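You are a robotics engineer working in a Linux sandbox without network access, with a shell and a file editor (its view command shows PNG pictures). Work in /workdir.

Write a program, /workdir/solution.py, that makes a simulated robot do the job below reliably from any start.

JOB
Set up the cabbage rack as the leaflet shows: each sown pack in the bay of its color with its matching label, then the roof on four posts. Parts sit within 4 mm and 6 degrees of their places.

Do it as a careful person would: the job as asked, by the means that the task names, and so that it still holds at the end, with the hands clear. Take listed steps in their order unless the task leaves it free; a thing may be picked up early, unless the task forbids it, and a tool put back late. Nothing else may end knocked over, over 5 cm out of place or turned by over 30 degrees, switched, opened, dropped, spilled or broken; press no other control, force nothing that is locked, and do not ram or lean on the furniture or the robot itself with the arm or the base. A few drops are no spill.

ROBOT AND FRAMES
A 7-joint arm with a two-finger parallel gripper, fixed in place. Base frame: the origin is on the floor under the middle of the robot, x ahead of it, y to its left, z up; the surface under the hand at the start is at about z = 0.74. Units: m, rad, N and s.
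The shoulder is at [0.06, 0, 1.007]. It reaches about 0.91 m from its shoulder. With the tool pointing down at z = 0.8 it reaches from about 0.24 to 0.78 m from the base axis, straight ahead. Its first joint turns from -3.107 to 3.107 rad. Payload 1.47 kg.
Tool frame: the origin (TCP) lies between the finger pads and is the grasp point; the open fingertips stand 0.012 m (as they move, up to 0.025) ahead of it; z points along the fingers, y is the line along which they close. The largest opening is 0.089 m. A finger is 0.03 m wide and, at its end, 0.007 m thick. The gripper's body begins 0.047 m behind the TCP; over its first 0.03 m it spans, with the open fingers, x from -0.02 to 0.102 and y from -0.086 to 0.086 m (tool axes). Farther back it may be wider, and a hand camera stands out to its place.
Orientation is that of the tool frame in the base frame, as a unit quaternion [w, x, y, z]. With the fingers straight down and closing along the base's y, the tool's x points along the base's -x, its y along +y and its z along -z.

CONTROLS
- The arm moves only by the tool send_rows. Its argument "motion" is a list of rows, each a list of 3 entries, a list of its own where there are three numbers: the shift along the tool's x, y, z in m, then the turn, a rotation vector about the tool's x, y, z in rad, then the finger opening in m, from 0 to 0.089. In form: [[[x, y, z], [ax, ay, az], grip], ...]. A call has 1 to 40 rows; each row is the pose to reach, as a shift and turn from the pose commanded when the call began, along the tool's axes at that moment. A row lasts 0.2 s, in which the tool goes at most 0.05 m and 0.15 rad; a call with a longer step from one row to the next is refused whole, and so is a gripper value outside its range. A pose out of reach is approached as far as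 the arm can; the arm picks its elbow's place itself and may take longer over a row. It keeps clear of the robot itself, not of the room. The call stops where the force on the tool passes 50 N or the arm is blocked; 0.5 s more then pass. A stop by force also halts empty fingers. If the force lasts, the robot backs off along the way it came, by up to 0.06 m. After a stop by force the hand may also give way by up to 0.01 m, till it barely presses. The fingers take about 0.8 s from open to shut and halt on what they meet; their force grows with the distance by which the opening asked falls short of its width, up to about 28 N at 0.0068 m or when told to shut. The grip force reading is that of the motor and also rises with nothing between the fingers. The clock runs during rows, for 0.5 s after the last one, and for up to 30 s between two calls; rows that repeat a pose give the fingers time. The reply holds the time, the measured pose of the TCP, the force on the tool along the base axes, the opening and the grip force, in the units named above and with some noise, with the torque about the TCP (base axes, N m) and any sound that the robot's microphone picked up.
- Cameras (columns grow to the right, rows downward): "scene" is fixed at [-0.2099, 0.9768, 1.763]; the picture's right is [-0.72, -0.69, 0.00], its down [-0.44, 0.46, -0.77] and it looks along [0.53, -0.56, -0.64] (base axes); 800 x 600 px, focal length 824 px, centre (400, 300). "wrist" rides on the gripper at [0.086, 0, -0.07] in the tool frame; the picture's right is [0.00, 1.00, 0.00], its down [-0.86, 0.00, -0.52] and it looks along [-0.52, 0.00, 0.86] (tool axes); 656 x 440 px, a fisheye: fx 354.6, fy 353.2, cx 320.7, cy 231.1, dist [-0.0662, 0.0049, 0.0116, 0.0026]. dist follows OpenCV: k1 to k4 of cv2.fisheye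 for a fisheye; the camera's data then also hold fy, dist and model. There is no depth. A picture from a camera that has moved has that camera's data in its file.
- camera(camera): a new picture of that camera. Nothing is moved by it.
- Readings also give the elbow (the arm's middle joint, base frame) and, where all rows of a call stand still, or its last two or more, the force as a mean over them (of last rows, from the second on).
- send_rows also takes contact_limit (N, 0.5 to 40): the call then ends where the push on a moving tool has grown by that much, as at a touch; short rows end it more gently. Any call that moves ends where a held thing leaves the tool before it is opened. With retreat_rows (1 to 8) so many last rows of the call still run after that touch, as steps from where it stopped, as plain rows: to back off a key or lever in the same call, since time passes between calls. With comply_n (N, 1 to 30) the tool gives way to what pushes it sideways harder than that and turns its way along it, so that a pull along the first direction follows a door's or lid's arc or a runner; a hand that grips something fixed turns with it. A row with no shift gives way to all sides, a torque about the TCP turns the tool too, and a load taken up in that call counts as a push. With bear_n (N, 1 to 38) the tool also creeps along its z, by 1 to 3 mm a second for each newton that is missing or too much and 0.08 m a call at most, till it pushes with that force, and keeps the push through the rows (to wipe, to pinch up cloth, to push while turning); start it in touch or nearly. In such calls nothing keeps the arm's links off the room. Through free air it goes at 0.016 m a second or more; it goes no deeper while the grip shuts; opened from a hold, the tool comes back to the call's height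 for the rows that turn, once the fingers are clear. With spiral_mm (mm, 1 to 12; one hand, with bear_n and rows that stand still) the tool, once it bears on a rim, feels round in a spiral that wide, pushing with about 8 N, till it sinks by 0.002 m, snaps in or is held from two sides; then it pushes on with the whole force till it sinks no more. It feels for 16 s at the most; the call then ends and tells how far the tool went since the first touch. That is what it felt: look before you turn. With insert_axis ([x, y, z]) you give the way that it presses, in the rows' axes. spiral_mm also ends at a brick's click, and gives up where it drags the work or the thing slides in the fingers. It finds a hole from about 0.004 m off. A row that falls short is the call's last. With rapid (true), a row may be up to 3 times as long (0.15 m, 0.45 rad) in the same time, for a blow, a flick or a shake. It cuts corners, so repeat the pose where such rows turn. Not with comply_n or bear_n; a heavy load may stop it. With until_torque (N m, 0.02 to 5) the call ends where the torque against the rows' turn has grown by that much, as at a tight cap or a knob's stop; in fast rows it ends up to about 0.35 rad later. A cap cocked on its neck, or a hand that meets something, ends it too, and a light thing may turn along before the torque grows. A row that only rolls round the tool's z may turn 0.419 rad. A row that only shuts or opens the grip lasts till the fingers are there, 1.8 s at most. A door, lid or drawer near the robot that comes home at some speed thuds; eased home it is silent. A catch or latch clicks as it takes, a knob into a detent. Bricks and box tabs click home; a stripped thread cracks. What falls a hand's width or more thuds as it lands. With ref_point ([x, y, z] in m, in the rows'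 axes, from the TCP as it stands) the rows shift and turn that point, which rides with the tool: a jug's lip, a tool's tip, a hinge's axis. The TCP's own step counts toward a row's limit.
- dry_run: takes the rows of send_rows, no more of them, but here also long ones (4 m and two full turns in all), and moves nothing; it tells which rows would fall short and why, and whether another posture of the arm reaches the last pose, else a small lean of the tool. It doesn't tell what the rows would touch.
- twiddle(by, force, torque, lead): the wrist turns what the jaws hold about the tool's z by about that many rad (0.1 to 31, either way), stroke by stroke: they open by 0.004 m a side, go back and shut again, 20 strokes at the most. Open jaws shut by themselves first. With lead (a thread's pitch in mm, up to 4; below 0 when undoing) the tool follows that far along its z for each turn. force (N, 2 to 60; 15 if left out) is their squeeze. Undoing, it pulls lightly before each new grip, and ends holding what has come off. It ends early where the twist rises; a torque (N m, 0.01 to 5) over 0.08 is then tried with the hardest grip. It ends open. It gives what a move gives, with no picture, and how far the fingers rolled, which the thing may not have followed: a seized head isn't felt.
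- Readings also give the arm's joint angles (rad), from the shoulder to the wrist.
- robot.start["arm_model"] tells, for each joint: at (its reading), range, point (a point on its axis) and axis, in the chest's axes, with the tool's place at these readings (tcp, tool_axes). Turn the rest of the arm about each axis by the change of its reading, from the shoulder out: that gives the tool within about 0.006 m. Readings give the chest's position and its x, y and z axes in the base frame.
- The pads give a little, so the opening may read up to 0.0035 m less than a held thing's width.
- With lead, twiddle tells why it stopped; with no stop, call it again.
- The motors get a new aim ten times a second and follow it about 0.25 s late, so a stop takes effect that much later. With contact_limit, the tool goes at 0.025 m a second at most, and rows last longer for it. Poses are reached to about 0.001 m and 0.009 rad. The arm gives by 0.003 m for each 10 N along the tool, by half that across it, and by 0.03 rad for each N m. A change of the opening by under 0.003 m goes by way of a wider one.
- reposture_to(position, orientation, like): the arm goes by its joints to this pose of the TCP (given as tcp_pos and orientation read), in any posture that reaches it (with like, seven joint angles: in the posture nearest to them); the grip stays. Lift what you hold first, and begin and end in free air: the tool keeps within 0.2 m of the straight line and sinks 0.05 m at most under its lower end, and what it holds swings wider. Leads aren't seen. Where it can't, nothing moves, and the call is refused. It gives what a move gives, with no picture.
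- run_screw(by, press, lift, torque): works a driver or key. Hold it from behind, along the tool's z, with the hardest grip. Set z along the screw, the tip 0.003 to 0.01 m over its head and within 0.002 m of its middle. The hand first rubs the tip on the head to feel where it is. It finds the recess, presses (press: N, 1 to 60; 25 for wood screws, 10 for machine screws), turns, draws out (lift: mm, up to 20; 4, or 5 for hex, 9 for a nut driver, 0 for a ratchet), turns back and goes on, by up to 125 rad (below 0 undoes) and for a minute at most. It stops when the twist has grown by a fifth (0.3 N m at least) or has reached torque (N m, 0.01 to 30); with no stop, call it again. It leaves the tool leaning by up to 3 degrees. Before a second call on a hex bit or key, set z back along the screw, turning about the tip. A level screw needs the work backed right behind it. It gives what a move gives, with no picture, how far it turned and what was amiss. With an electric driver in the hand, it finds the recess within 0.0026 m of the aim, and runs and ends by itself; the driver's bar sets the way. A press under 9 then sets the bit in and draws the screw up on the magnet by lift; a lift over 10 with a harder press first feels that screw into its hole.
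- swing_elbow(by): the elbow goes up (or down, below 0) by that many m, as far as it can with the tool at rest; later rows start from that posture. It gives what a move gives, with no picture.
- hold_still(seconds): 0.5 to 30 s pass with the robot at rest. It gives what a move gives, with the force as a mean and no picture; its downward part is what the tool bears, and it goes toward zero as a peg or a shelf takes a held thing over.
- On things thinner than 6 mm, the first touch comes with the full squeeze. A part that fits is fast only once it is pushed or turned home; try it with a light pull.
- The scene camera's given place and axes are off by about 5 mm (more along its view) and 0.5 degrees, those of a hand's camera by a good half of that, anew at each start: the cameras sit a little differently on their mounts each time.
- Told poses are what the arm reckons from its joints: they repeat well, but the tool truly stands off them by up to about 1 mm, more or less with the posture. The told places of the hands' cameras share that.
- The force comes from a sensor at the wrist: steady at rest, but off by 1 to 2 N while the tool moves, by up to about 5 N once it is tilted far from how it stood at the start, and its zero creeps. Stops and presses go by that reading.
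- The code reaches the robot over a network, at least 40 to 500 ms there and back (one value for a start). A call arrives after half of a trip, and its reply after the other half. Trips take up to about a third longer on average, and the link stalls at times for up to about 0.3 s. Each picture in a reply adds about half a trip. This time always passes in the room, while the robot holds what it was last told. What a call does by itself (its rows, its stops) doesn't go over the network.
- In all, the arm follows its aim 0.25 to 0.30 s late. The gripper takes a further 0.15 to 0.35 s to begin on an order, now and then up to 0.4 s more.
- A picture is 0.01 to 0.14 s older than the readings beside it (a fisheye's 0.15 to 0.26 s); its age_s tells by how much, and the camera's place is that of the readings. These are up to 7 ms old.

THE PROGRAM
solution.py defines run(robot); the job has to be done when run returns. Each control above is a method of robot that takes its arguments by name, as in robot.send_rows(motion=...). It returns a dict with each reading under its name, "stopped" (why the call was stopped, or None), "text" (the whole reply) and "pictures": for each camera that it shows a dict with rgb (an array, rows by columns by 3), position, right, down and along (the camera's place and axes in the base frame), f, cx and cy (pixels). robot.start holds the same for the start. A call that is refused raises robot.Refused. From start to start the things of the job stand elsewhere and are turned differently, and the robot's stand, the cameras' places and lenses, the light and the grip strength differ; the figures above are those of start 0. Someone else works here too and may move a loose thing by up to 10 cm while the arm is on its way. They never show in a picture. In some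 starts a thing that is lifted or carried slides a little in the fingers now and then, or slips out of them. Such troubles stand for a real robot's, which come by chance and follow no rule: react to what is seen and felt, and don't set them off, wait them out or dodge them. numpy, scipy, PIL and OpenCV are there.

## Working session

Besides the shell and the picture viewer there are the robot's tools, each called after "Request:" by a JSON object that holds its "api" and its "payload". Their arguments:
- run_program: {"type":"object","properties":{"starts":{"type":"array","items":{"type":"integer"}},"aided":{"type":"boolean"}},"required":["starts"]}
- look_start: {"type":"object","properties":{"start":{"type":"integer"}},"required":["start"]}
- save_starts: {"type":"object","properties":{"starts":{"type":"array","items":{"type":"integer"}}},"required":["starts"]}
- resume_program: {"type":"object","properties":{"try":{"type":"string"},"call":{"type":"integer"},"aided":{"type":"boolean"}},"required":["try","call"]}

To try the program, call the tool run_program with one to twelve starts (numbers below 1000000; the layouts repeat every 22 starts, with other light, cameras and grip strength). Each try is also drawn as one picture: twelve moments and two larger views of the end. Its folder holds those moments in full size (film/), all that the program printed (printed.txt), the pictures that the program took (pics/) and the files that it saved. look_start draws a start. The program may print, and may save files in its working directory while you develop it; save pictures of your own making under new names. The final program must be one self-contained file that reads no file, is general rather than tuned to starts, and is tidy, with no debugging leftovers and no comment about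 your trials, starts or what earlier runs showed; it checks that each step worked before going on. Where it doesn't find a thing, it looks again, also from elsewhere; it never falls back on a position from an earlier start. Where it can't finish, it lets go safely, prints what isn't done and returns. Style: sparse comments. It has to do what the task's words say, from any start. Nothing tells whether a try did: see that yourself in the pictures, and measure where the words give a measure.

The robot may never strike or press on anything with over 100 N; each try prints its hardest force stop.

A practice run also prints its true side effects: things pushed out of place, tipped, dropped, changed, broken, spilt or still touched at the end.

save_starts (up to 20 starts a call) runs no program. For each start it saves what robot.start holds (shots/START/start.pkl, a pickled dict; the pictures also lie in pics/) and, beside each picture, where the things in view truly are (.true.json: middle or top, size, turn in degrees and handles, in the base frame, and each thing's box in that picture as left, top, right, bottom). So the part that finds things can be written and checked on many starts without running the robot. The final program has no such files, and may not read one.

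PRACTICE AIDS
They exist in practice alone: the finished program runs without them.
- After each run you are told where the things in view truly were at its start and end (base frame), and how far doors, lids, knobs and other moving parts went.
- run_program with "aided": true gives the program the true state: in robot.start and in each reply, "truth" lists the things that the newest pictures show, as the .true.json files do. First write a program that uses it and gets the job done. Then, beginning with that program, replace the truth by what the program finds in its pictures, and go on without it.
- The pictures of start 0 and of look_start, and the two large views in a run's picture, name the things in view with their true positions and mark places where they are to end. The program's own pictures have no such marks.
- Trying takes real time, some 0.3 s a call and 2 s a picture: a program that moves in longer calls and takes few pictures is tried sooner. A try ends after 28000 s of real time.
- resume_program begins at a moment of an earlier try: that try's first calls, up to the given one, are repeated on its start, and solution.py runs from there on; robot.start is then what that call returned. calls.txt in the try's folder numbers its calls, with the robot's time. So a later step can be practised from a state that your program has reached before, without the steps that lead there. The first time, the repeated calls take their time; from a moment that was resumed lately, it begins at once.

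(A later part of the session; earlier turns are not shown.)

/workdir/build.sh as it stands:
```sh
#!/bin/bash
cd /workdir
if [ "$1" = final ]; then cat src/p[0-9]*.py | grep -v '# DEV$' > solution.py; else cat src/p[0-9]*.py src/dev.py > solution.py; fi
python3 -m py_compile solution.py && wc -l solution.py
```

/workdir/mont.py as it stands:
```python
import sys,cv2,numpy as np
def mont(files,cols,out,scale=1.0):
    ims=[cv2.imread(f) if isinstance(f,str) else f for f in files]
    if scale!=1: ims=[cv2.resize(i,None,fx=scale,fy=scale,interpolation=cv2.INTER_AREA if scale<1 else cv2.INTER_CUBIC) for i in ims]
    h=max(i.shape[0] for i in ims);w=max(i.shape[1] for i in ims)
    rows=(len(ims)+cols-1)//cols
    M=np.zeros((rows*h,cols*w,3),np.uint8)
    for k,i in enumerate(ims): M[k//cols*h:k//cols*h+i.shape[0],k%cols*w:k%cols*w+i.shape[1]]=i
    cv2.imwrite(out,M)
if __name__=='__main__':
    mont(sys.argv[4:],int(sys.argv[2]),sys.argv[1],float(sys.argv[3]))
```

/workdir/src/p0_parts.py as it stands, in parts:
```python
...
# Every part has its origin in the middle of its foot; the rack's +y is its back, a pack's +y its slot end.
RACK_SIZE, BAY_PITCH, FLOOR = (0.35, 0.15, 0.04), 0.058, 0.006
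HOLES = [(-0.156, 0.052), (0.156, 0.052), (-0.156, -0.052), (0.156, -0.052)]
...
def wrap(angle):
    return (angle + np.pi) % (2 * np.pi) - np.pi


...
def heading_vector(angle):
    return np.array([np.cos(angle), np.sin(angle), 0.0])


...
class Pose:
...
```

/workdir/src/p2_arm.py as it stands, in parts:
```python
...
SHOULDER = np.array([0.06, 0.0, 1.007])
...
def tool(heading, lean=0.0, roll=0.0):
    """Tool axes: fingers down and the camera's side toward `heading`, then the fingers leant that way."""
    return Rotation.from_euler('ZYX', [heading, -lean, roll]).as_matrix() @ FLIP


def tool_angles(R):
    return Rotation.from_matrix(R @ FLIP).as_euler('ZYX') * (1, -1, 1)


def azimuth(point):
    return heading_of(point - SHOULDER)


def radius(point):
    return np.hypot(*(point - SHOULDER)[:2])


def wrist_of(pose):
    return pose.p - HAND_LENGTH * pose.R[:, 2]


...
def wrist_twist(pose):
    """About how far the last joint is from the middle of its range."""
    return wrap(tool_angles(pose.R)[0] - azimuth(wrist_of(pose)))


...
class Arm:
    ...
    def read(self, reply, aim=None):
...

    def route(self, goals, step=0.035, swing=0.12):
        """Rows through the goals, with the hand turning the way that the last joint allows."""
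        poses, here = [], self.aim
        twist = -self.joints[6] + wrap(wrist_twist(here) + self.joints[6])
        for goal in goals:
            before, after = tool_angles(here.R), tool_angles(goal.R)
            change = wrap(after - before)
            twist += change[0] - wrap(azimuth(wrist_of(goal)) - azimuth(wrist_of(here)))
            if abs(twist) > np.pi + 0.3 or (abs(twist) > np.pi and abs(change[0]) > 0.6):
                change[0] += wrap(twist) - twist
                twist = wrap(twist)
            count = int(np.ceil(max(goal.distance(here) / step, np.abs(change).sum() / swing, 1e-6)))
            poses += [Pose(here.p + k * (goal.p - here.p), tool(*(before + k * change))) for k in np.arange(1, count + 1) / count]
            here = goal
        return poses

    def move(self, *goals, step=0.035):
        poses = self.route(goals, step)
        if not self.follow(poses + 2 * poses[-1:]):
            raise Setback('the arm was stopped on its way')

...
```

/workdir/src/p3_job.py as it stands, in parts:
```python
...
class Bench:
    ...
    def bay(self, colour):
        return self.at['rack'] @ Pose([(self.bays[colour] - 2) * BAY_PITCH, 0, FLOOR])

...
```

```bash
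cd /workdir && cat src/p4_steps.py src/dev.py
```

```text
# ---------------------------------------------------------------- the job

class Job(Bench):
    def take(self, grasp, name, size, pose, width):
        """Goes in to a grasp and shuts on a thing of about the given width."""
        arm = self.arm
        if arm.feel(grasp, 5):
            arm.shift(-0.03 * grasp.R[:, 2])
            raise Setback('the fingers met something on the way to the ' + name)
        opening = arm.grip
        arm.set_grip(0.0)
        note('   gripped', name, arm.gap, arm.force)  # DEV
        if not width[0] <= arm.gap <= width[1]:
            arm.set_grip(opening)
            arm.shift(-0.04 * grasp.R[:, 2])
            raise Setback('the fingers missed the ' + name)
        self.held = arm.pose.inverse() @ pose, size

    def release(self, opening, away):
        self.arm.set_grip(opening)
        self.held = None
        self.arm.shift(away, 0.012)

    @property
    def load(self):
        return self.arm.pose @ self.held[0]

    def hand_for(self, pose):
        """The hand's pose that puts its load at a pose."""
        return pose @ self.held[0].inverse()

    def lower(self, to, limit):
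        """Lowers the load till it rests; gives its height over the pose where it should."""
        arm = self.arm
        goal = Pose(arm.aim.p + to.p - self.load.p, arm.aim.R)
        if not arm.feel(goal.shifted(0.006 * UP), limit):
            arm.feel(goal.shifted(-0.005 * UP), limit, 0.0012)
        note('   lowered', (self.load.p - to.p) * 1000, arm.force, arm.gap)  # DEV
        return self.load.p[2] - to.p[2]

    # ---- packs

    def pack_grasp(self, colour, obstacles):
        """The upright grasp that takes a pack straight to its bay, with an opening and its clearance."""
        pack = self.at[colour]
        grasp = Pose(pack([0, 0, PACK_SIZE[2] + 0.006]), tool(pack.yaw + np.pi / 2))
        if spare_reach(grasp.shifted(0.08 * UP)) < 0.008:
            return grasp, OPEN, -1.0
        options = [(min(clearance(grasp, gap, obstacles), (gap - PACK_SIZE[0]) / 2), gap) for gap in (0.066, 0.06, 0.055, 0.05)]
        room, gap = max(options)
        return grasp, gap, room

    def far_grasp(self, colour, obstacles):
        """The least slanted grasp on a pack that the arm can reach, with an opening."""
        pack = self.at[colour]
        surface, options = pack(SHAPES[colour]), []
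        for along, lean, side, sign in itertools.product((0, -0.02, 0.02, -0.04, 0.04, -0.046, 0.046), range(0, 62, 4), range(-60, 61, 6), (1, -1)):
            z = np.sin(lean * DEG) * heading_vector(azimuth(pack.p) + side * DEG) - np.cos(lean * DEG) * UP
            slant = np.arcsin(abs(z @ pack.R[:, 0]))
            y = sign * unit(pack.R[:, 0] - z * (z @ pack.R[:, 0]))
            R = np.array([np.cross(y, z), y, z]).T
            tips = pack([0, along, PACK_SIZE[2] - 0.016 - 0.021 * abs(y[2])])
            grasp = Pose(tips - 0.023 * z, R)
            if slant < 40 * DEG and R[2, 0] > -0.2 and (lean or not side) and spare_reach(grasp) > -0.005 and abs(wrist_twist(grasp)) < 2.9:
                options.append((slant / DEG + 0.15 * lean + 120 * abs(along), grasp))
        for _, grasp in sorted(options, key=lambda option: option[0]):
            points = grasp.local(surface)
            between = points[(abs(points[:, 0]) < 0.016) & (points[:, 2] < 0.023), 1]
            grasp = grasp.shifted((between.max() + between.min()) / 2 * grasp.R[:, 1])
            if spare_reach(grasp) < 0.005:
                continue
            for play in (0.028, 0.02, 0.012):
                gap = min(OPEN, np.ptp(between) + play)
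                if all(clearance(grasp.shifted(-back * grasp.R[:, 2]), gap, obstacles) > 0.004 and
                       clearance(grasp.shifted(-back * grasp.R[:, 2]), gap, surface) > 0.002 for back in (0, 0.025, 0.05)):
                    return grasp, gap
        raise Setback('the %s pack cannot be reached' % colour)

    def see_held_pack(self, colour, guesses=()):
        """Measures where the pack sits in the fingers; gives the picture with the pack blanked out."""
        view, model = self.look(), pack_model(colour)
        starts = [self.load, *guesses]
        starts += [self.load @ Pose([0, y, z]) for y, z in ((0, -0.008), (0.008, 0), (-0.008, 0))]
        fits = [fit([view], model, start, LOOSE, pivot=PACK_SIZE[2] * UP) for start in starts]
        pose, quality = max(fits, key=lambda f: f[1] + agreement(view, model, f[0]) - 3 * f[0].distance(self.load))
        note('   held', colour, quality, agreement(view, model, pose), self.load.local(pose.p) * 1000, turn_vector(self.load.R.T @ pose.R) / DEG, off_truth(colour, pose))  # DEV
        if quality < 0.5 or agreement(view, model, pose) < 0.6 or self.arm.gap < 0.02:
            raise Setback('the %s pack is not seen in the fingers' % colour)
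        self.held = self.arm.pose.inverse() @ pose, PACK_SIZE
        view.cover(pose(SHAPES[colour]))
        return view

    def free_place(self, colour):
        """A place on the bench where the held pack can be set down and taken again upright."""
        obstacles, origin, options = self.obstacles(colour), self.at[colour], []
        for r, side, yaw in itertools.product((0.64, 0.59, 0.54, 0.48), range(-30, 31, 5), range(-180, 180, 15)):
            p = SHOULDER + r * heading_vector(azimuth(origin.p) + side * DEG)
            place = Pose.standing(*p[:2], origin.yaw + yaw * DEG)
            corners = place(outline(0.021, 0.062, 0, 1))[:, :2]
            if all(cv2.pointPolygonTest(self.ground, tuple(c), False) >= 0 for c in corners):
                options.append((place.distance(origin) + 0.001 * abs(yaw), place))
        for room in (0.022, 0.01):
            for _, place in sorted(options, key=lambda option: option[0]):
                hand, again = self.hand_for(place), Pose(place([0, 0, PACK_SIZE[2] + 0.006]), tool(place.yaw + np.pi / 2))
                if (min(spare_reach(hand), spare_reach(hand.shifted(0.08 * UP))) > 0.02
                        and max(abs(wrist_twist(hand)), abs(wrist_twist(again))) < 2.7
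                        and clearance(hand, OPEN, obstacles) > 0.004
                        and clearance(again, 0.066, obstacles, (again.inverse() @ place, PACK_SIZE)) > room):
                    return place
        raise Setback('no free place for the %s pack' % colour)

    def fetch_pack(self, colour):
        """Brings a pack that cannot be taken upright to where it can."""
        arm = self.arm
        self.locate(colour, 0.22)
        for _ in range(3):
            grasp, gap = self.far_grasp(colour, self.obstacles(colour))
            before = self.at[colour]
            note('   far grasp', before.local(grasp.p) * 1000, tool_angles(before.R.T @ grasp.R) / DEG, gap, spare_reach(grasp))  # DEV
            arm.set_grip(gap)
            self.travel(grasp.shifted(-0.055 * grasp.R[:, 2]))
            if not self.measure(colour, self.look()):
                self.locate(colour)
            elif self.at[colour].distance(before) < 0.006 and self.at[colour].angle(before) < 5 * DEG:
                break
        else:
            raise Setback('the %s pack does not stay in place' % colour)
        pack = self.at[colour]
        self.take(pack @ before.inverse() @ grasp, colour + ' pack', PACK_SIZE, pack, (0.03, 0.065))
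        arm.shift(0.02 * UP - 0.008 * heading_vector(azimuth(pack.p)), 0.008)
        square = turn_vector(turn_between(self.load.R[:, 0], arm.pose.R[:, 1] * np.sign(arm.pose.R[:, 1] @ self.load.R[:, 0])))
        pivot = arm.pose([0, 0, 0.01])
        self.see_held_pack(colour, [Pose(pivot, turn(k * square)) @ Pose(-pivot) @ self.load for k in (0.33, 0.67, 1)])
        place = self.free_place(colour)
        self.travel(self.hand_for(place.shifted(0.02 * UP)), colour)
        self.see_held_pack(colour)
        arm.move(self.hand_for(place.shifted(0.015 * UP)))
        self.lower(place, 4)
        self.at[colour] = place
        self.release(min(OPEN, arm.gap + 0.025), -0.05 * arm.aim.R[:, 2] + 0.01 * UP)

    def pick_pack(self, colour):
        arm = self.arm
        for _ in range(4):
            grasp, gap, room = self.pack_grasp(colour, self.obstacles(colour))
            if room < 0.003:
                self.fetch_pack(colour)
                continue
            before = self.at[colour]
            arm.set_grip(gap)
            self.travel(grasp.shifted(0.045 * UP))
            if not self.measure(colour, self.look()):
                self.locate(colour)
            elif self.at[colour].distance(before) < 0.01 and self.at[colour].angle(before) < 8 * DEG:
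                grasp = self.pack_grasp(colour, self.obstacles(colour))[0]
                arm.move(grasp.shifted(0.028 * UP))
                self.take(grasp, colour + ' pack', PACK_SIZE, self.at[colour], (0.036, 0.046))
                arm.shift(0.03 * UP, 0.01)
                return
        raise Setback('the %s pack could not be taken' % colour)

    def place_pack(self, colour):
        arm = self.arm
        for _ in range(4):
            before = self.bay(colour)
            self.travel(self.hand_for(before.shifted(0.072 * UP)), colour)
            if not self.measure('rack', self.see_held_pack(colour)):
                self.locate('rack', 0.35)
                continue
            bay = self.bay(colour)
            if bay.distance(before) > 0.01 or self.load.angle(bay) > 10 * DEG:
                continue
            arm.move(self.hand_for(bay.shifted(0.068 * UP)))
            if self.lower(bay, 5) < 0.005:
                self.at[colour] = bay
                self.release(0.051, 0.05 * UP)
                return
            arm.move(Pose([*arm.aim.p[:2], self.hand_for(bay).p[2] + 0.07], arm.aim.R), step=0.01)
        raise Setback('the %s pack does not go into its bay' % colour)

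    def check_pack(self, colour, view):
        bay = self.bay(colour)
        pose, quality = fit([view], pack_model(colour), self.at[colour], LOOSE / 3, pivot=PACK_SIZE[2] * UP)
        note('   in bay', colour, quality, bay.local(pose.p) * 1000, turn_vector(bay.R.T @ pose.R) / DEG, off_truth(colour, pose))  # DEV
        if quality < 0.5 or pose.distance(bay) > 0.004 or pose.angle(bay) > 5 * DEG:
            return False
        self.at[colour] = pose
        return True

    def do_pack(self, colour):
        self.pick_pack(colour)
        self.place_pack(colour)
        if not self.check_pack(colour, self.look()):
            raise Setback('the %s pack does not sit in its bay' % colour)
        self.packs_in.add(colour)

    def next_pack(self, colours):
        return max(colours, key=lambda c: (round(self.pack_grasp(c, self.obstacles(c))[2], 3), -radius(self.at[c].p)))

    # ---- labels

    def read_labels(self):
        block = self.at['label block']
        for _ in range(3):
            view = self.look_at(block.p + 0.06 * UP, 0.17, 0.09, block.yaw + np.pi / 2)
            if not self.measure('label block', view):
                self.locate('label block')
            elif self.at['label block'].distance(block) < 0.02:
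                break
            block = self.at['label block']
        edges = [self.at['label block'](lattice(x + np.array([-0.0095, 0.0095]), 0, span(0.042, 0.1, 0.005))) for x in LABEL_SEATS]
        view.maps.update({c: view.material(c + ' rim') for c in COLOURS})
        self.label_seats = match_colours([view], edges, [c for c in COLOURS if c not in self.labels_in])

    def label_grasp(self, colour):
        label, obstacles, options = self.stored_label(colour), self.obstacles(('label', colour)), []
        for heading in (label.yaw, label.yaw + np.pi):
            grasp = Pose(label([0, 0, LABEL_SIZE[2] - 0.012]), tool(heading))
            there = self.slot(colour) @ label.inverse() @ grasp
            room = min(clearance(pose.shifted(up * UP), 0.022, obstacles) for pose in (grasp, there) for up in (0, 0.05))
            options.append((round(room, 3), -max(abs(wrist_twist(grasp)), abs(wrist_twist(there))), len(options), grasp))
        return max(options)[-1]

    def pick_label(self, colour):
        arm = self.arm
        arm.set_grip(0.022)
        for _ in range(4):
            before, grasp = self.stored_label(colour), self.label_grasp(colour)
            self.travel(grasp.shifted(0.075 * UP))
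            if not self.measure('label block', self.look()):
                self.locate('label block')
            label = self.stored_label(colour)
            if label.distance(before) < 0.01 and label.angle(before) < 8 * DEG:
                grasp = label @ before.inverse() @ grasp
                arm.move(grasp.shifted(0.045 * UP))
                self.take(grasp, colour + ' label', LABEL_SIZE, label, (0.001, 0.004))
                del self.label_seats[colour]
                arm.shift(0.045 * UP, 0.01)
                return
        raise Setback('the %s label could not be taken' % colour)

    def place_label(self, colour):
        arm, depth = self.arm, PACK_SIZE[2] - SLOT_FLOOR
        for _ in range(3):
            self.travel(self.hand_for(self.slot(colour).shifted((depth + 0.015) * UP)))
            view = self.look()
            self.measure('rack', view)
            self.check_pack(colour, view)
            slot = self.slot(colour)
            arm.move(self.hand_for(slot.shifted((depth + 0.006) * UP)))
            if self.lower(slot, 3) < 0.02:
                self.release(0.012, 0.06 * UP)
                self.labels_in.add(colour)
                return
            arm.shift(0.015 * UP)
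        raise Setback('the %s label does not go into its slot' % colour)

    def do_label(self, colour):
        self.pick_label(colour)
        self.place_label(colour)

    # ---- posts

    def post_grasp(self, seat, k):
        post, obstacles, options = self.stored_post(seat), self.obstacles(('stored post', seat)), []
        point = post([0, 0, POST_SHAFT - 0.014])
        for lean, side in itertools.product((15, 20, 25, 30, 36, 42), range(-60, 61, 10)):
            grasp = Pose(point, tool(azimuth(point) + side * DEG, lean * DEG))
            there = self.hole(k)([0, 0, POST_SHAFT + 0.045])
            if min(spare_reach(grasp.shifted(0.06 * UP)), spare_reach(Pose(there, tool(azimuth(there), lean * DEG)))) > 0.012:
                room = min(clearance(grasp.shifted(up * UP), 0.034, obstacles) for up in (0, 0.02, 0.04))
                options.append((min(room, 0.008) * 1e4 - lean - 0.2 * abs(side), len(options), grasp))
        if not options:
            raise Setback('the post cannot be reached')
        return max(options)[-1]

    def pick_post(self, seat, k):
        arm = self.arm
        arm.set_grip(0.034)
        for _ in range(4):
            before, grasp = self.stored_post(seat), self.post_grasp(seat, k)
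            self.travel(within_reach(grasp.shifted(0.08 * UP)))
            if not self.measure('post block', self.look()):
                self.locate('post block', 0.36)
            post = self.stored_post(seat)
            if post.distance(before) < 0.01 and post.angle(before) < 8 * DEG:
                grasp = grasp.shifted(post.p - before.p)
                arm.move(grasp.shifted(0.066 * UP))
                self.take(grasp, 'post', POST_SIZE, post, (0.012, 0.019))
                self.post_seats.remove(seat)
                arm.shift(0.046 * UP, 0.008)
                return
        raise Setback('the post could not be taken')

    def see_held_post(self):
        view, pose = self.look(), self.load
        pivot = pose.local(self.arm.pose.p)
        for reach in (0.008, 0.003):
            model = post_model(pose.local(view.camera.p))
            pose, quality = fit([view], model, pose, np.array([0.001, 0.001, 0.001, 0.05, 0.05, 1e-5]), reach, pivot)
        note('   held post', quality, (pose.p - self.load.p) * 1000, pose.tilt / DEG, off_truth('post', pose))  # DEV
        if quality < 0.3 or self.arm.gap < 0.01:
            raise Setback('the post is not seen in the fingers')
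        self.held = self.arm.pose.inverse() @ pose, POST_SIZE
        view.cover(pose(SHAPES['post']))
        return view

    def place_post(self, k):
        arm, depth = self.arm, RACK_SIZE[2] - FLOOR
        for _ in range(4):
            hole = self.hole(k)
            outward = heading_vector(azimuth(hole.p))
            facing = turn(wrap(azimuth(hole.p) - tool_angles(arm.aim.R)[0]) * UP)
            upright = facing @ turn_between(self.load.R[:, 2], UP) @ self.load.R
            self.travel(self.hand_for(Pose(hole.p + (depth + 0.012) * UP - 0.022 * outward, upright)))
            if not self.measure('rack', self.see_held_post()):
                self.locate('rack', 0.42)
                continue
            if self.hole(k).distance(hole) > 0.008 or self.load.tilt > 1.0 * DEG:
                continue
            hole = self.hole(k)
            arm.shift(hole.p + (depth + 0.006) * UP - self.load.p)
            if not arm.feel(arm.aim.shifted(hole.p + (depth - 0.008) * UP - self.load.p), 4, 0.0015) and self.lower(hole, 8) < 0.005:
                self.release(0.034, 0.065 * UP)
                self.posts_in.add(k)
                return
            arm.shift((hole.p[2] + depth + 0.01 - self.load.p[2]) * UP, 0.008)
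        raise Setback('the post does not go into its hole')

    def do_post(self, k):
        self.pick_post(self.post_seats[0], k)
        self.place_post(k)

    # ---- roof

    def do_roof(self):
        arm = self.arm
        self.locate('rack', 0.4)
        arm.set_grip(0.06)
        for _ in range(4):
            before = self.at['roof']
            grasp = Pose(before([0, 0, 0.041]), tool(before.yaw + np.pi / 2))
            self.travel(grasp.shifted(0.08 * UP))
            if not self.measure('roof', self.look()):
                self.locate('roof')
            roof = self.at['roof']
            if roof.distance(before) < 0.01 and roof.angle(before) < 8 * DEG:
                break
        grasp = roof @ before.inverse() @ grasp
        arm.move(grasp.shifted(0.03 * UP))
        self.take(grasp, 'roof', (*ROOF_SIZE[:2], BAR_SIZE[2]), roof, (0.016, 0.024))
        arm.shift(0.03 * UP, 0.008)
        seat = self.at['rack'] @ Pose((FLOOR + POST_SHAFT) * UP)
        self.travel(self.hand_for(seat.shifted(0.04 * UP)), 'roof')
        pose, quality = fit([self.look()], roof_model(), self.load, LOOSE, pivot=0.03 * UP)
        note('   held roof', quality, self.load.local(pose.p) * 1000, turn_vector(self.load.R.T @ pose.R) / DEG, off_truth('roof', pose))  # DEV
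        self.held = arm.pose.inverse() @ pose, self.held[1]
        arm.move(self.hand_for(seat.shifted(0.03 * UP)))
        self.lower(seat, 6)
        self.at['roof'] = seat
        self.release(0.05, 0.06 * UP)

    def complete(self):
        self.get_to_know()
        self.ground = cv2.convexHull(np.vstack([self.at[n](SHAPES[n])[:, :2] for n in SIZES]).astype(np.float32))
        while len(self.packs_in) < 5:
            colour = self.next_pack(set(COLOURS) - self.packs_in)
            note('PACK', colour)  # DEV
            self.do_pack(colour)
        self.read_labels()
        for colour in COLOURS:
            note('LABEL', colour)  # DEV
            self.do_label(colour)
        self.locate('post block', 0.36)
        for k in range(4):
            note('POST', k)  # DEV
            self.do_post(k)
        note('ROOF')  # DEV
        self.do_roof()


def run(robot):
    Job(robot).complete()


import pickle, traceback, time
_LOG, _TRUTH, _NOTES, _T = [], [], [], [0]
def _fmt(v):
    if isinstance(v, np.ndarray): return '[' + ' '.join(('%.3f' if np.abs(v).max(initial=0) < 1.2 and len(v) == 3 and abs(v[2]) > .7 and False else '%.3g') % x for x in np.round(v, 4).ravel()) + ']'
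    if isinstance(v, (float, np.floating)): return '%.3g' % v
    return str(v)[:150]
def note(*a):
    _NOTES.append('%d %.0fs ' % (len(_LOG), _T[0]) + ' '.join(_fmt(v) for v in a))
def off_truth(name, pose):
    full, h = {'rack': ('rack base', .02), 'roof': ('rack roof', .017), 'post': ('roof post', .103), 'post block': ('post block', .02), 'label block': ('label block', .018)}.get(name, (name + ' cell pack', .029))
    if name.endswith(' label'): full, h = name[:-6] + ' stake label', .05
    c = pose([0, 0, h]); T = [t for t in _TRUTH if t['name'] == full]
    if not T: return ''
    t = min(T, key=lambda t: np.linalg.norm(c - t['centre']))
    return 'T[%.1f %.1f %.1f y%.1f t%d]' % (*((c - t['centre']) * 1000), wrap(2 * (pose.yaw - t['yaw'] * DEG)) / 2 / DEG, t['tilt'])
class _Spy:
    def __init__(s, robot): s._r = robot; s.start = robot.start; s.Refused = robot.Refused
    def __getattr__(s, name):
        f = getattr(s._r, name)
        def call(**kw):
            r = f(**kw); c = dict(r); _T[0] = r.get('t', _T[0])
            if r.get('truth'): _TRUTH[:] = r['truth'] if isinstance(r['truth'], list) else r['truth']['things']
            c['pictures'] = {k: {**p, 'rgb': cv2.imencode('.png', p['rgb'])[1]} for k, p in r.get('pictures', {}).items()}
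            _LOG.append((name, kw, c))
            if any('sound' in k or 'heard' in k for k in r): note('   SOUND', [v for k, v in r.items() if 'sound' in k or 'heard' in k])
            return r
        return call
_run = run
def run(robot):
    t0 = time.process_time()
    try:
        _run(_Spy(robot))
    except Exception:
        note('CRASH'); _NOTES.append(traceback.format_exc()); print(traceback.format_exc()[-400:])
    finally:
        note('cpu', time.process_time() - t0)
        pickle.dump((robot.start, _LOG), open('log.pkl', 'wb')); open('notes.txt', 'w').write('\n'.join(_NOTES) + '\n')
```

View /workdir/start0/pics/000_scene.png

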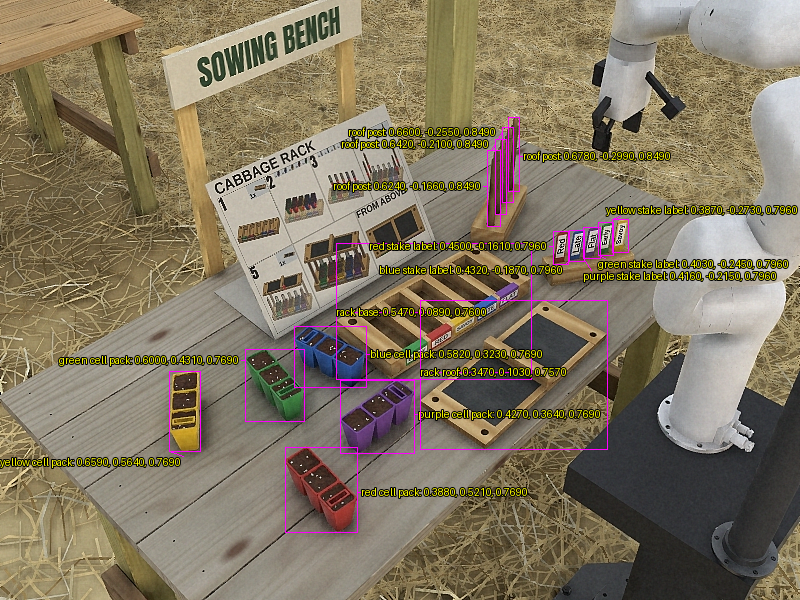

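```bash
cd /workdir && cat runs/006_start0/notes.txt; ls runs runs/006_start0; cat shots/0/pics/*scene.true.json | head -c 2500
```

```text
3 10s survey 0 {'rack': 1.22, 'roof': 1.07, 'post block': 1.16, 'label block': 0.0, 'green': 1.21, 'red': 0.0, 'yellow': 0.0, 'blue': 1.28, 'purple': 1.24}
5 14s survey 38 {'rack': 1.22, 'roof': 1.07, 'post block': 1.16, 'label block': 0.0, 'green': 1.28, 'red': 1.22, 'yellow': 1.09, 'blue': 1.28, 'purple': 1.24}
5 14s    tight way -0.0262 [0.03, 0.03] [0.444 -0.17 1.11]
5 14s CRASH
Traceback (most recent call last):
  File "solution.py", line 1263, in run
    _run(_Spy(robot))
    ~~~~^^^^^^^^^^^^^
  File "solution.py", line 1229, in run
    Job(robot).complete()
    ~~~~~~~~~~~~~~~~~~~^^
  File "solution.py", line 1210, in complete
    self.get_to_know()
    ~~~~~~~~~~~~~~~~^^
  File "solution.py", line 812, in get_to_know
    self.survey(list(SIZES))
    ~~~~~~~~~~~^^^^^^^^^^^^^
  File "solution.py", line 778, in survey
    self.travel(Pose(SHOULDER + 0.42 * heading_vector(heading) + 0.1 * UP, tool(heading, lean * DEG)))
    ~~~~~~~~~~~^^^^^^^^^^^^^^^^^^^^^^^^^^^^^^^^^^^^^^^^^^^^^^^^^^^^^^^^^^^^^^^^^^^^^^^^^^^^^^^^^^^^^^^
  File "solution.py", line 712, in travel
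    raise Setback('no clear way')
<run_path>.Setback: no clear way

5 14s cpu 2.43
runs:
002_start0
004_start0
005_start0
005_start24
005_start54
005_start58
006_start0

runs/006_start0:
calls.txt
film
film.png
log.pkl
notes.txt
pics
printed.txt
solution.py
{"time_s": 0.0, "things": [{"name": "rack base", "centre": [0.547, 0.089, 0.76], "size": [0.35, 0.15, 0.04], "yaw": -95.0, "tilt": 0, "foot_top_z": [0.74, 0.78], "box": [336, 243, 531, 379]}, {"name": "green cell pack", "centre": [0.6, 0.431, 0.769], "size": [0.042, 0.124, 0.058], "yaw": 80.0, "tilt": 0, "foot_top_z": [0.74, 0.798], "box": [245, 349, 304, 421]}, {"name": "green stake label", "centre": [0.403, -0.245, 0.796], "size": [0.022, 0.002, 0.1], "yaw": -119.0, "tilt": 2, "foot_top_z": [0.746, 0.846], "box": [598, 222, 613, 255]}, {"name": "red cell pack", "centre": [0.388, 0.521, 0.769], "size": [0.042, 0.124, 0.058], "yaw": 84.0, "tilt": 0, "foot_top_z": [0.74, 0.798], "box": [285, 447, 357, 532]}, {"name": "red stake label", "centre": [0.45, -0.161, 0.796], "size": [0.022, 0.002, 0.1], "yaw": -119.0, "tilt": 2, "foot_top_z": [0.746, 0.846], "box": [553, 231, 568, 264]}, {"name": "yellow cell pack", "centre": [0.659, 0.564, 0.769], "size": [0.042, 0.124, 0.058], "yaw": 53.0, "tilt": 0, "foot_top_z": [0.74, 0.798], "box": [169, 371, 200, 451]}, {"name": "yellow stake label", "centre": [0.387, -0.273, 0.796], "size": [0.022, 0.002, 0.1], "yaw": -119.0, "tilt": 2, "foot_top_z": [0.746, 0.846], "box": [612, 219, 628, 252]}, {"name": "blue cell pack", "centre": [0.582, 0.323, 0.769], "size": [0.042, 0.124, 0.058], "yaw": -81.0, "tilt": 0, "foot_top_z": [0.74, 0.798], "box": [294, 326, 366, 387]}, {"name": "blue stake label", "centre": [0.432, -0.187, 0.796], "size": [0.022, 0.002, 0.1], "yaw": -119.0, "tilt": 2, "foot_top_z":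 [0.746, 0.846], "box": [569, 230, 584, 261]}, {"name": "purple cell pack", "centre": [0.427, 0.364, 0.769], "size": [0.042, 0.124, 0.058], "yaw": 177.0, "tilt": 0, "foot_top_z": [0.74, 0.798], "box": [340, 380, 414, 453]}, {"name": "purple stake label", "centre": [0.416, -0.215, 0.796], "size": [0.022, 0.002, 0.1], "yaw": -119.0, "tilt": 2, "foot_top_z": [0.746, 0.846], "box": [583, 227, 600, 258]}, {"name": "roof post", "centre": [0.624, -0.166, 0.849], "size": [0.016, 0.016, 0.206], "yaw": -68.0, "tilt": 0, "foot_top_z": [0.746, 0.952], "box": [487, 150, 500, 226]}, {"name": "roof post", "centre": [0.642, -0.21, 0.849], "size": [0.016, 0.016, 0.206], "yaw": -68.0, "tilt": 0, "foot_top_z": [0.746, 0.952], "box": [495, 139, 506, 214]}, {"name": "roof post", "centre": [0.66, -0.255, 0.849], "size": [0.016, 0.016, 0.206], "yaw": -68.0, "tilt": 0, "foot_top_z": [0.746, 0.952], "box": [502, 127, 513, 202]}, {"name": "roof post", "cent
```

```bash
cd /workdir && python3 - <<'E'
import re
p='src/p2_arm.py'; s=open(p).read()
old=s[s.index("    def route("):s.index("    def move(")]
new='''    def route(self, goals, step=0.035, swing=0.12):
        """Rows through the goals, in arcs about the shoulder, with the hand turning the way that the last joint allows."""
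        poses, here = [], self.aim
        twist = -self.joints[6] + wrap(wrist_twist(here) + self.joints[6])
        for goal in goals:
            before, after = (np.r_[radius(pose.p), pose.p[2], azimuth(pose.p), tool_angles(pose.R)] for pose in (here, goal))
            change = np.r_[after[:2] - before[:2], wrap(after[2:] - before[2:])]
            twist += change[3] - wrap(azimuth(wrist_of(goal)) - azimuth(wrist_of(here)))
            if abs(twist) > np.pi + 0.3 or (abs(twist) > np.pi and abs(change[3]) > 0.6):
                change[3] += wrap(twist) - twist
                twist = wrap(twist)
            length = np.linalg.norm([*change[:2], change[2] * max(before[0], after[0])])
            count = int(np.ceil(max(length / step, np.abs(change[3:]).sum() / swing, 1e-6)))
            for r, z, side, *angles in before + np.outer(np.arange(1, count + 1) / count, change):
                poses.append(Pose([*(SHOULDER + r * heading_vector(side))[:2], z], tool(*angles)))
            here = goal
        return poses

'''
s=s.replace(old,new); open(p,'w').write(s)
E
./build.sh
```

```text
1270 solution.py
```

Request:
{"api": "run_program", "payload": {"starts": [0], "aided": true}}

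```text
start 0: the program ran to its end; ended at 76 s after 32 calls; force stops 0; side effects: none; picture: runs/007_start0/film.png
truly, at the start (base frame, m): rack base middle [0.547, 0.089, 0.76], turned -95.0 degrees; green cell pack middle [0.6, 0.431, 0.769], turned 80.0 degrees; green stake label middle [0.403, -0.245, 0.796], turned -119.0 degrees; red cell pack middle [0.388, 0.521, 0.769], turned 84.0 degrees; red stake label middle [0.45, -0.161, 0.796], turned -119.0 degrees; yellow cell pack middle [0.659, 0.564, 0.769], turned 53.0 degrees; yellow stake label middle [0.387, -0.273, 0.796], turned -119.0 degrees; blue cell pack middle [0.582, 0.323, 0.769], turned -81.0 degrees; blue stake label middle [0.432, -0.187, 0.796], turned -119.0 degrees; purple cell pack middle [0.427, 0.364, 0.769], turned 177.0 degrees; purple stake label middle [0.416, -0.215, 0.796], turned -119.0 degrees; roof post middle [0.624, -0.166, 0.849], turned -68.0 degrees; roof post middle [0.642, -0.21, 0.849], turned -68.0 degrees; roof post middle [0.66, -0.255, 0.849], turned -68.0 degrees; roof post middle [0.678, -0.299, 0.849], turned -68.0 degrees; rack roof middle [0.347, 0.103, 0.757], turned -90.0 degrees
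truly, at the end (base frame, m): rack base middle [0.547, 0.089, 0.76], turned -95.0 degrees; green cell pack middle [0.6, 0.431, 0.769], turned 80.0 degrees; green stake label middle [0.403, -0.245, 0.796], turned -119.0 degrees; red cell pack middle [0.388, 0.521, 0.769], turned 84.0 degrees; red stake label middle [0.45, -0.161, 0.796], turned -119.0 degrees; yellow cell pack middle [0.659, 0.564, 0.769], turned 53.0 degrees; yellow stake label middle [0.387, -0.273, 0.796], turned -119.0 degrees; blue cell pack middle [0.582, 0.323, 0.769], turned -81.0 degrees; blue stake label middle [0.432, -0.187, 0.796], turned -119.0 degrees; purple cell pack middle [0.536, -0.027, 0.779], turned -95.0 degrees; purple stake label middle [0.416, -0.215, 0.796], turned -119.0 degrees; roof post middle [0.624, -0.166, 0.849], turned -68.0 degrees; roof post middle [0.642, -0.21, 0.849], turned -68.0 degrees; roof post middle [0.66, -0.255, 0.849], turned -68.0 degrees; roof post middle [0.678, -0.299, 0.849], turned -68.0 degrees; rack roof middle [0.347, 0.103, 0.757], turned -90.0 degrees
   _run(_Spy(robot))
    ~~~~^^^^^^^^^^^^^
  File "solution.py", line 1231, in run
    Job(robot).complete()
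    ~~~~~~~~~~~~~~~~~~~^^
  File "solution.py", line 1217, in complete
    self.do_pack(colour)
    ~~~~~~~~~~~~^^^^^^^^
  File "solution.py", line 1042, in do_pack
    raise Setback('the %s pack does not sit in its bay' % colour)
<run_path>.Setback: the purple pack does not sit in its bay
```

```bash
cd /workdir && cat runs/007_start0/notes.txt; ls runs/007_start0/pics; cat runs/007_start0/calls.txt | cut -c1-150 | tail -20
```

```text
3 10s survey 0 {'rack': 1.22, 'roof': 1.07, 'post block': 1.17, 'label block': 0.0, 'green': 1.24, 'red': 0.0, 'yellow': 0.0, 'blue': 1.28, 'purple': 1.23}
5 14s survey 38 {'rack': 1.22, 'roof': 1.07, 'post block': 1.17, 'label block': 0.0, 'green': 1.28, 'red': 1.21, 'yellow': 1.1, 'blue': 1.28, 'purple': 1.24}
7 20s survey -34 {'rack': 1.22, 'roof': 1.07, 'post block': 1.17, 'label block': 1.25, 'green': 1.28, 'red': 1.21, 'yellow': 1.1, 'blue': 1.28, 'purple': 1.24}
9 24s    measure rack 0.813 0.996 [0.376 -0.725 0.0002] -0.0504 T[1.9 6.0 0.0 y-0.6 t0]
17 44s calibrated [1.11 0.709 2.35 -4.02 7.7 -2.81] 0.931 T[-0.3 1.4 0.0 y-0.3 t0]
17 44s    colours (0, 1, 2, 3, 4) [1 1 1 1 1]
17 44s PACK purple
20 51s    measure purple 0.897 0.999 [1.84 -5.2 0.0002] -0.0243 T[0.6 0.4 0.0 y0.1 t0]
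23 57s    gripped purple pack 0.0418 [0 0.1 0.2]
26 64s    held purple 1 0.962 [-0.875 1.29 0.291] [-0.0472 0.0701 0.0554] T[0.4 1.7 0.7 y-0.2 t0]
26 64s    measure rack 0.789 0.962 [-0.108 -0.168 -0.0003] 0.0221 T[-0.4 1.2 0.0 y-0.3 t0]
29 71s    stop stopped in row 5: the force on the tool changed by as much as was asked; the commanded pose now lies on the row's line, as far along as the tool got [0.536 -0.0263 0.815] [0.535 -0.0267 0.805] [-0.1 -0.1 0.7] [0.047 0.255 -0.105 2.2 0.045 0.689 0.005] []
29 71s    lowered [0.747 0.21 4.49] [-0.1 -0.1 0.7] 0.0418
32 75s    in bay purple 0.874 [-0.261 0.413 4.58] [-0.0457 0.316 0.12] T[0.4 1.8 0.6 y-0.2 t0]
32 75s CRASH
Traceback (most recent call last):
  File "solution.py", line 1265, in run
    _run(_Spy(robot))
    ~~~~^^^^^^^^^^^^^
  File "solution.py", line 1231, in run
    Job(robot).complete()
    ~~~~~~~~~~~~~~~~~~~^^
  File "solution.py", line 1217, in complete
    self.do_pack(colour)
    ~~~~~~~~~~~~^^^^^^^^
  File "solution.py", line 1042, in do_pack
    raise Setback('the %s pack does not sit in its bay' % colour)
<run_path>.Setback: the purple pack does not sit in its bay

32 75s cpu 4.14
000_scene.json
000_scene.png
000_wrist.json
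000_wrist.png
004_wrist.json
004_wrist.png
006_wrist.json
006_wrist.png
009_wrist.json
009_wrist.png
011_wrist.json
011_wrist.png
014_wrist.json
014_wrist.png
016_wrist.json
016_wrist.png
019_wrist.json
019_wrist.png
022_wrist.json
022_wrist.png
026_wrist.json
026_wrist.png
034_wrist.json
034_wrist.png
042_wrist.json
042_wrist.png
13 34.0 s camera
14 38.3 s send_rows
15 38.6 s camera
16 43.7 s send_rows
17 44.0 s camera
18 46.1 s send_rows
19 51.0 s send_rows
20 51.3 s camera
21 52.9 s send_rows
22 55.0 s send_rows
23 57.2 s send_rows
24 59.3 s send_rows
25 63.8 s send_rows
26 64.0 s camera
27 65.7 s send_rows
28 69.1 s send_rows
29 70.9 s send_rows
30 72.8 s send_rows
31 75.1 s send_rows
32 75.4 s camera
```

View /workdir/runs/007_start0/film.png

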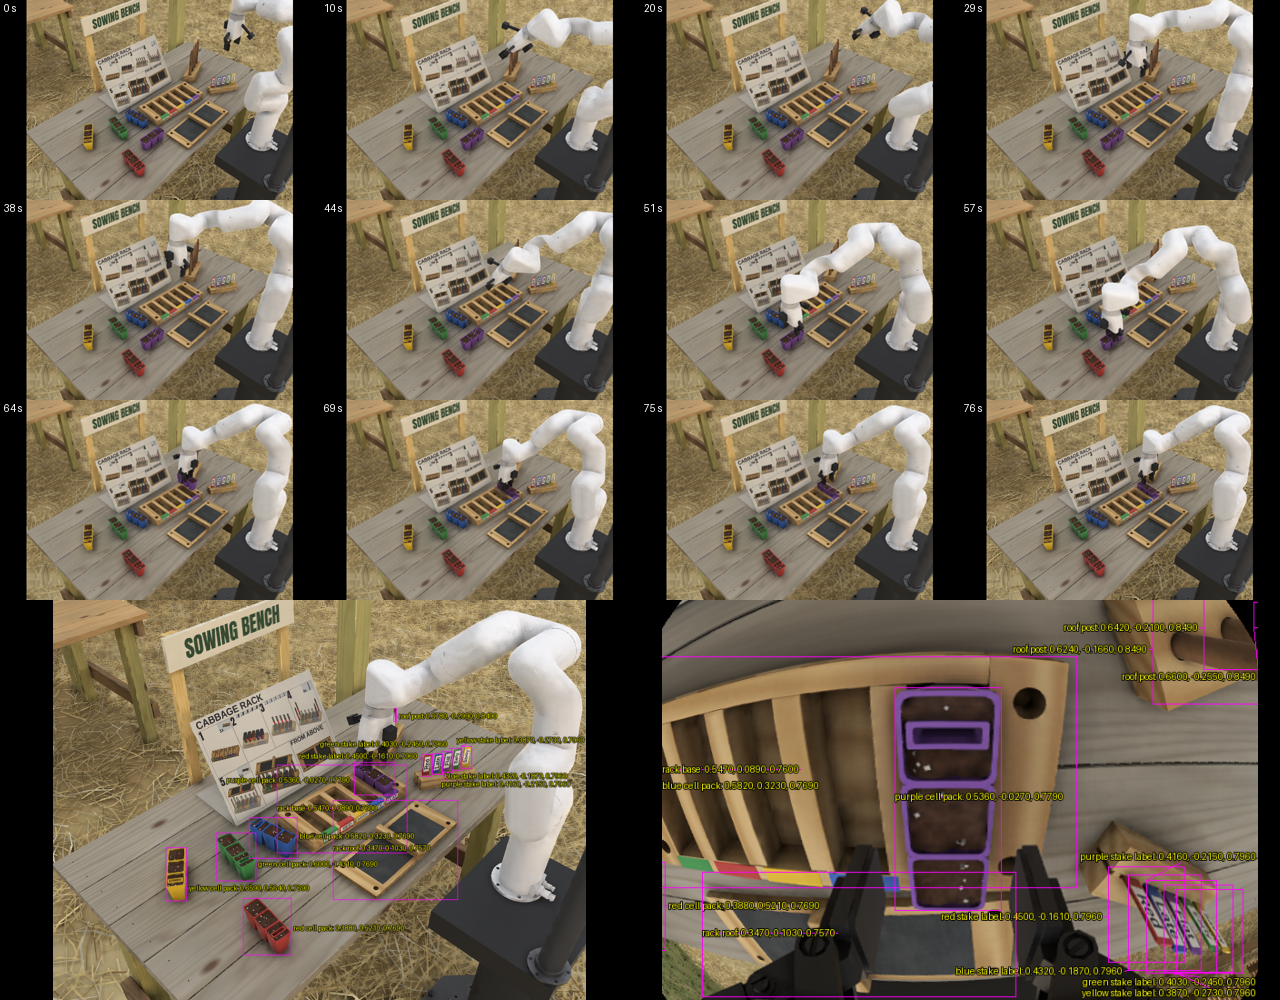

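```bash
cd /workdir && python3 mont.py tmp/a.png 2 1.0 runs/007_start0/pics/034_wrist.png runs/007_start0/pics/042_wrist.png
```

```text
(no output)
```

View /workdir/tmp/a.png

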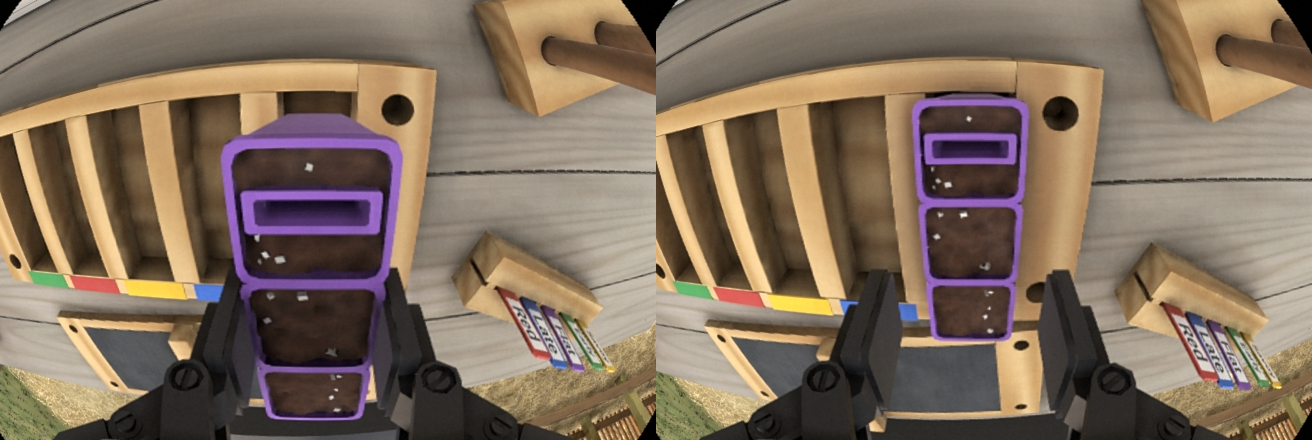

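```bash
cd /workdir && sed -i 's/^RACK_SIZE, BAY_PITCH, FLOOR = (0.35, 0.15, 0.04), 0.058, 0.006/RACK_SIZE, BAY_PITCH, BAY_FLOOR, FLOOR = (0.35, 0.15, 0.04), 0.058, 0.01, 0.006/' src/p0_parts.py && sed -i 's/\* BAY_PITCH, 0, FLOOR\])/* BAY_PITCH, 0, BAY_FLOOR])/' src/p3_job.py && grep -n "FLOOR" src/*.py && ./build.sh
```

```text
src/p0_parts.py:16:RACK_SIZE, BAY_PITCH, BAY_FLOOR, FLOOR = (0.35, 0.15, 0.04), 0.058, 0.01, 0.006
src/p3_job.py:12:SLOT_FLOOR = 0.012
src/p3_job.py:35:        return self.at['rack'] @ Pose([(self.bays[colour] - 2) * BAY_PITCH, 0, BAY_FLOOR])
src/p3_job.py:38:        return self.at['rack'] @ Pose([*HOLES[k], FLOOR])
src/p3_job.py:41:        return self.at[colour] @ Pose([0, SLOT_Y, SLOT_FLOOR])
src/p3_job.py:44:        return self.at['label block'] @ Pose([LABEL_SEATS[self.label_seats[colour]], 0, FLOOR])
src/p3_job.py:47:        return self.at['post block'] @ Pose([POST_SEATS[k], 0, FLOOR])
src/p4_steps.py:243:        arm, depth = self.arm, PACK_SIZE[2] - SLOT_FLOOR
src/p4_steps.py:309:        arm, depth = self.arm, RACK_SIZE[2] - FLOOR
src/p4_steps.py:353:        seat = self.at['rack'] @ Pose((FLOOR + POST_SHAFT) * UP)
1270 solution.py
```

Request:
{"api": "run_program", "payload": {"starts": [0], "aided": true}}

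```text
start 0: the program ran to its end; ended at 186 s after 83 calls; force stops 0; side effects: cr pack early is still touched; picture: runs/008_start0/film.png
truly, at the start (base frame, m): rack base middle [0.547, 0.089, 0.76], turned -95.0 degrees; green cell pack middle [0.6, 0.431, 0.769], turned 80.0 degrees; green stake label middle [0.403, -0.245, 0.796], turned -119.0 degrees; red cell pack middle [0.388, 0.521, 0.769], turned 84.0 degrees; red stake label middle [0.45, -0.161, 0.796], turned -119.0 degrees; yellow cell pack middle [0.659, 0.564, 0.769], turned 53.0 degrees; yellow stake label middle [0.387, -0.273, 0.796], turned -119.0 degrees; blue cell pack middle [0.582, 0.323, 0.769], turned -81.0 degrees; blue stake label middle [0.432, -0.187, 0.796], turned -119.0 degrees; purple cell pack middle [0.427, 0.364, 0.769], turned 177.0 degrees; purple stake label middle [0.416, -0.215, 0.796], turned -119.0 degrees; roof post middle [0.624, -0.166, 0.849], turned -68.0 degrees; roof post middle [0.642, -0.21, 0.849], turned -68.0 degrees; roof post middle [0.66, -0.255, 0.849], turned -68.0 degrees; roof post middle [0.678, -0.299, 0.849], turned -68.0 degrees; rack roof middle [0.347, 0.103, 0.757], turned -90.0 degrees
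truly, at the end (base frame, m): rack base middle [0.547, 0.089, 0.76], turned -95.0 degrees; green cell pack middle [0.513, 0.084, 0.999], turned -79.0 degrees; green stake label middle [0.403, -0.245, 0.796], turned -119.0 degrees; red cell pack middle [0.553, 0.147, 0.779], turned -95.0 degrees; red stake label middle [0.45, -0.161, 0.796], turned -119.0 degrees; yellow cell pack middle [0.659, 0.564, 0.769], turned 53.0 degrees; yellow stake label middle [0.387, -0.273, 0.796], turned -119.0 degrees; blue cell pack middle [0.543, 0.032, 0.779], turned -95.0 degrees; blue stake label middle [0.432, -0.187, 0.796], turned -119.0 degrees; purple cell pack middle [0.536, -0.028, 0.779], turned -95.0 degrees; purple stake label middle [0.416, -0.215, 0.796], turned -119.0 degrees; roof post middle [0.624, -0.166, 0.849], turned -68.0 degrees; roof post middle [0.642, -0.21, 0.849], turned -68.0 degrees; roof post middle [0.66, -0.255, 0.849], turned -68.0 degrees; roof post middle [0.678, -0.299, 0.849], turned -68.0 degrees; rack roof middle [0.347, 0.103, 0.757], turned -90.0 degrees
y", line 1217, in complete
    self.do_pack(colour)
    ~~~~~~~~~~~~^^^^^^^^
  File "solution.py", line 1040, in do_pack
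    self.place_pack(colour)
    ~~~~~~~~~~~~~~~^^^^^^^^
  File "solution.py", line 1016, in place_pack
    self.locate('rack', 0.35)
    ~~~~~~~~~~~^^^^^^^^^^^^^^
  File "solution.py", line 802, in locate
    raise Setback(name + ' not found')
<run_path>.Setback: rack not found
```

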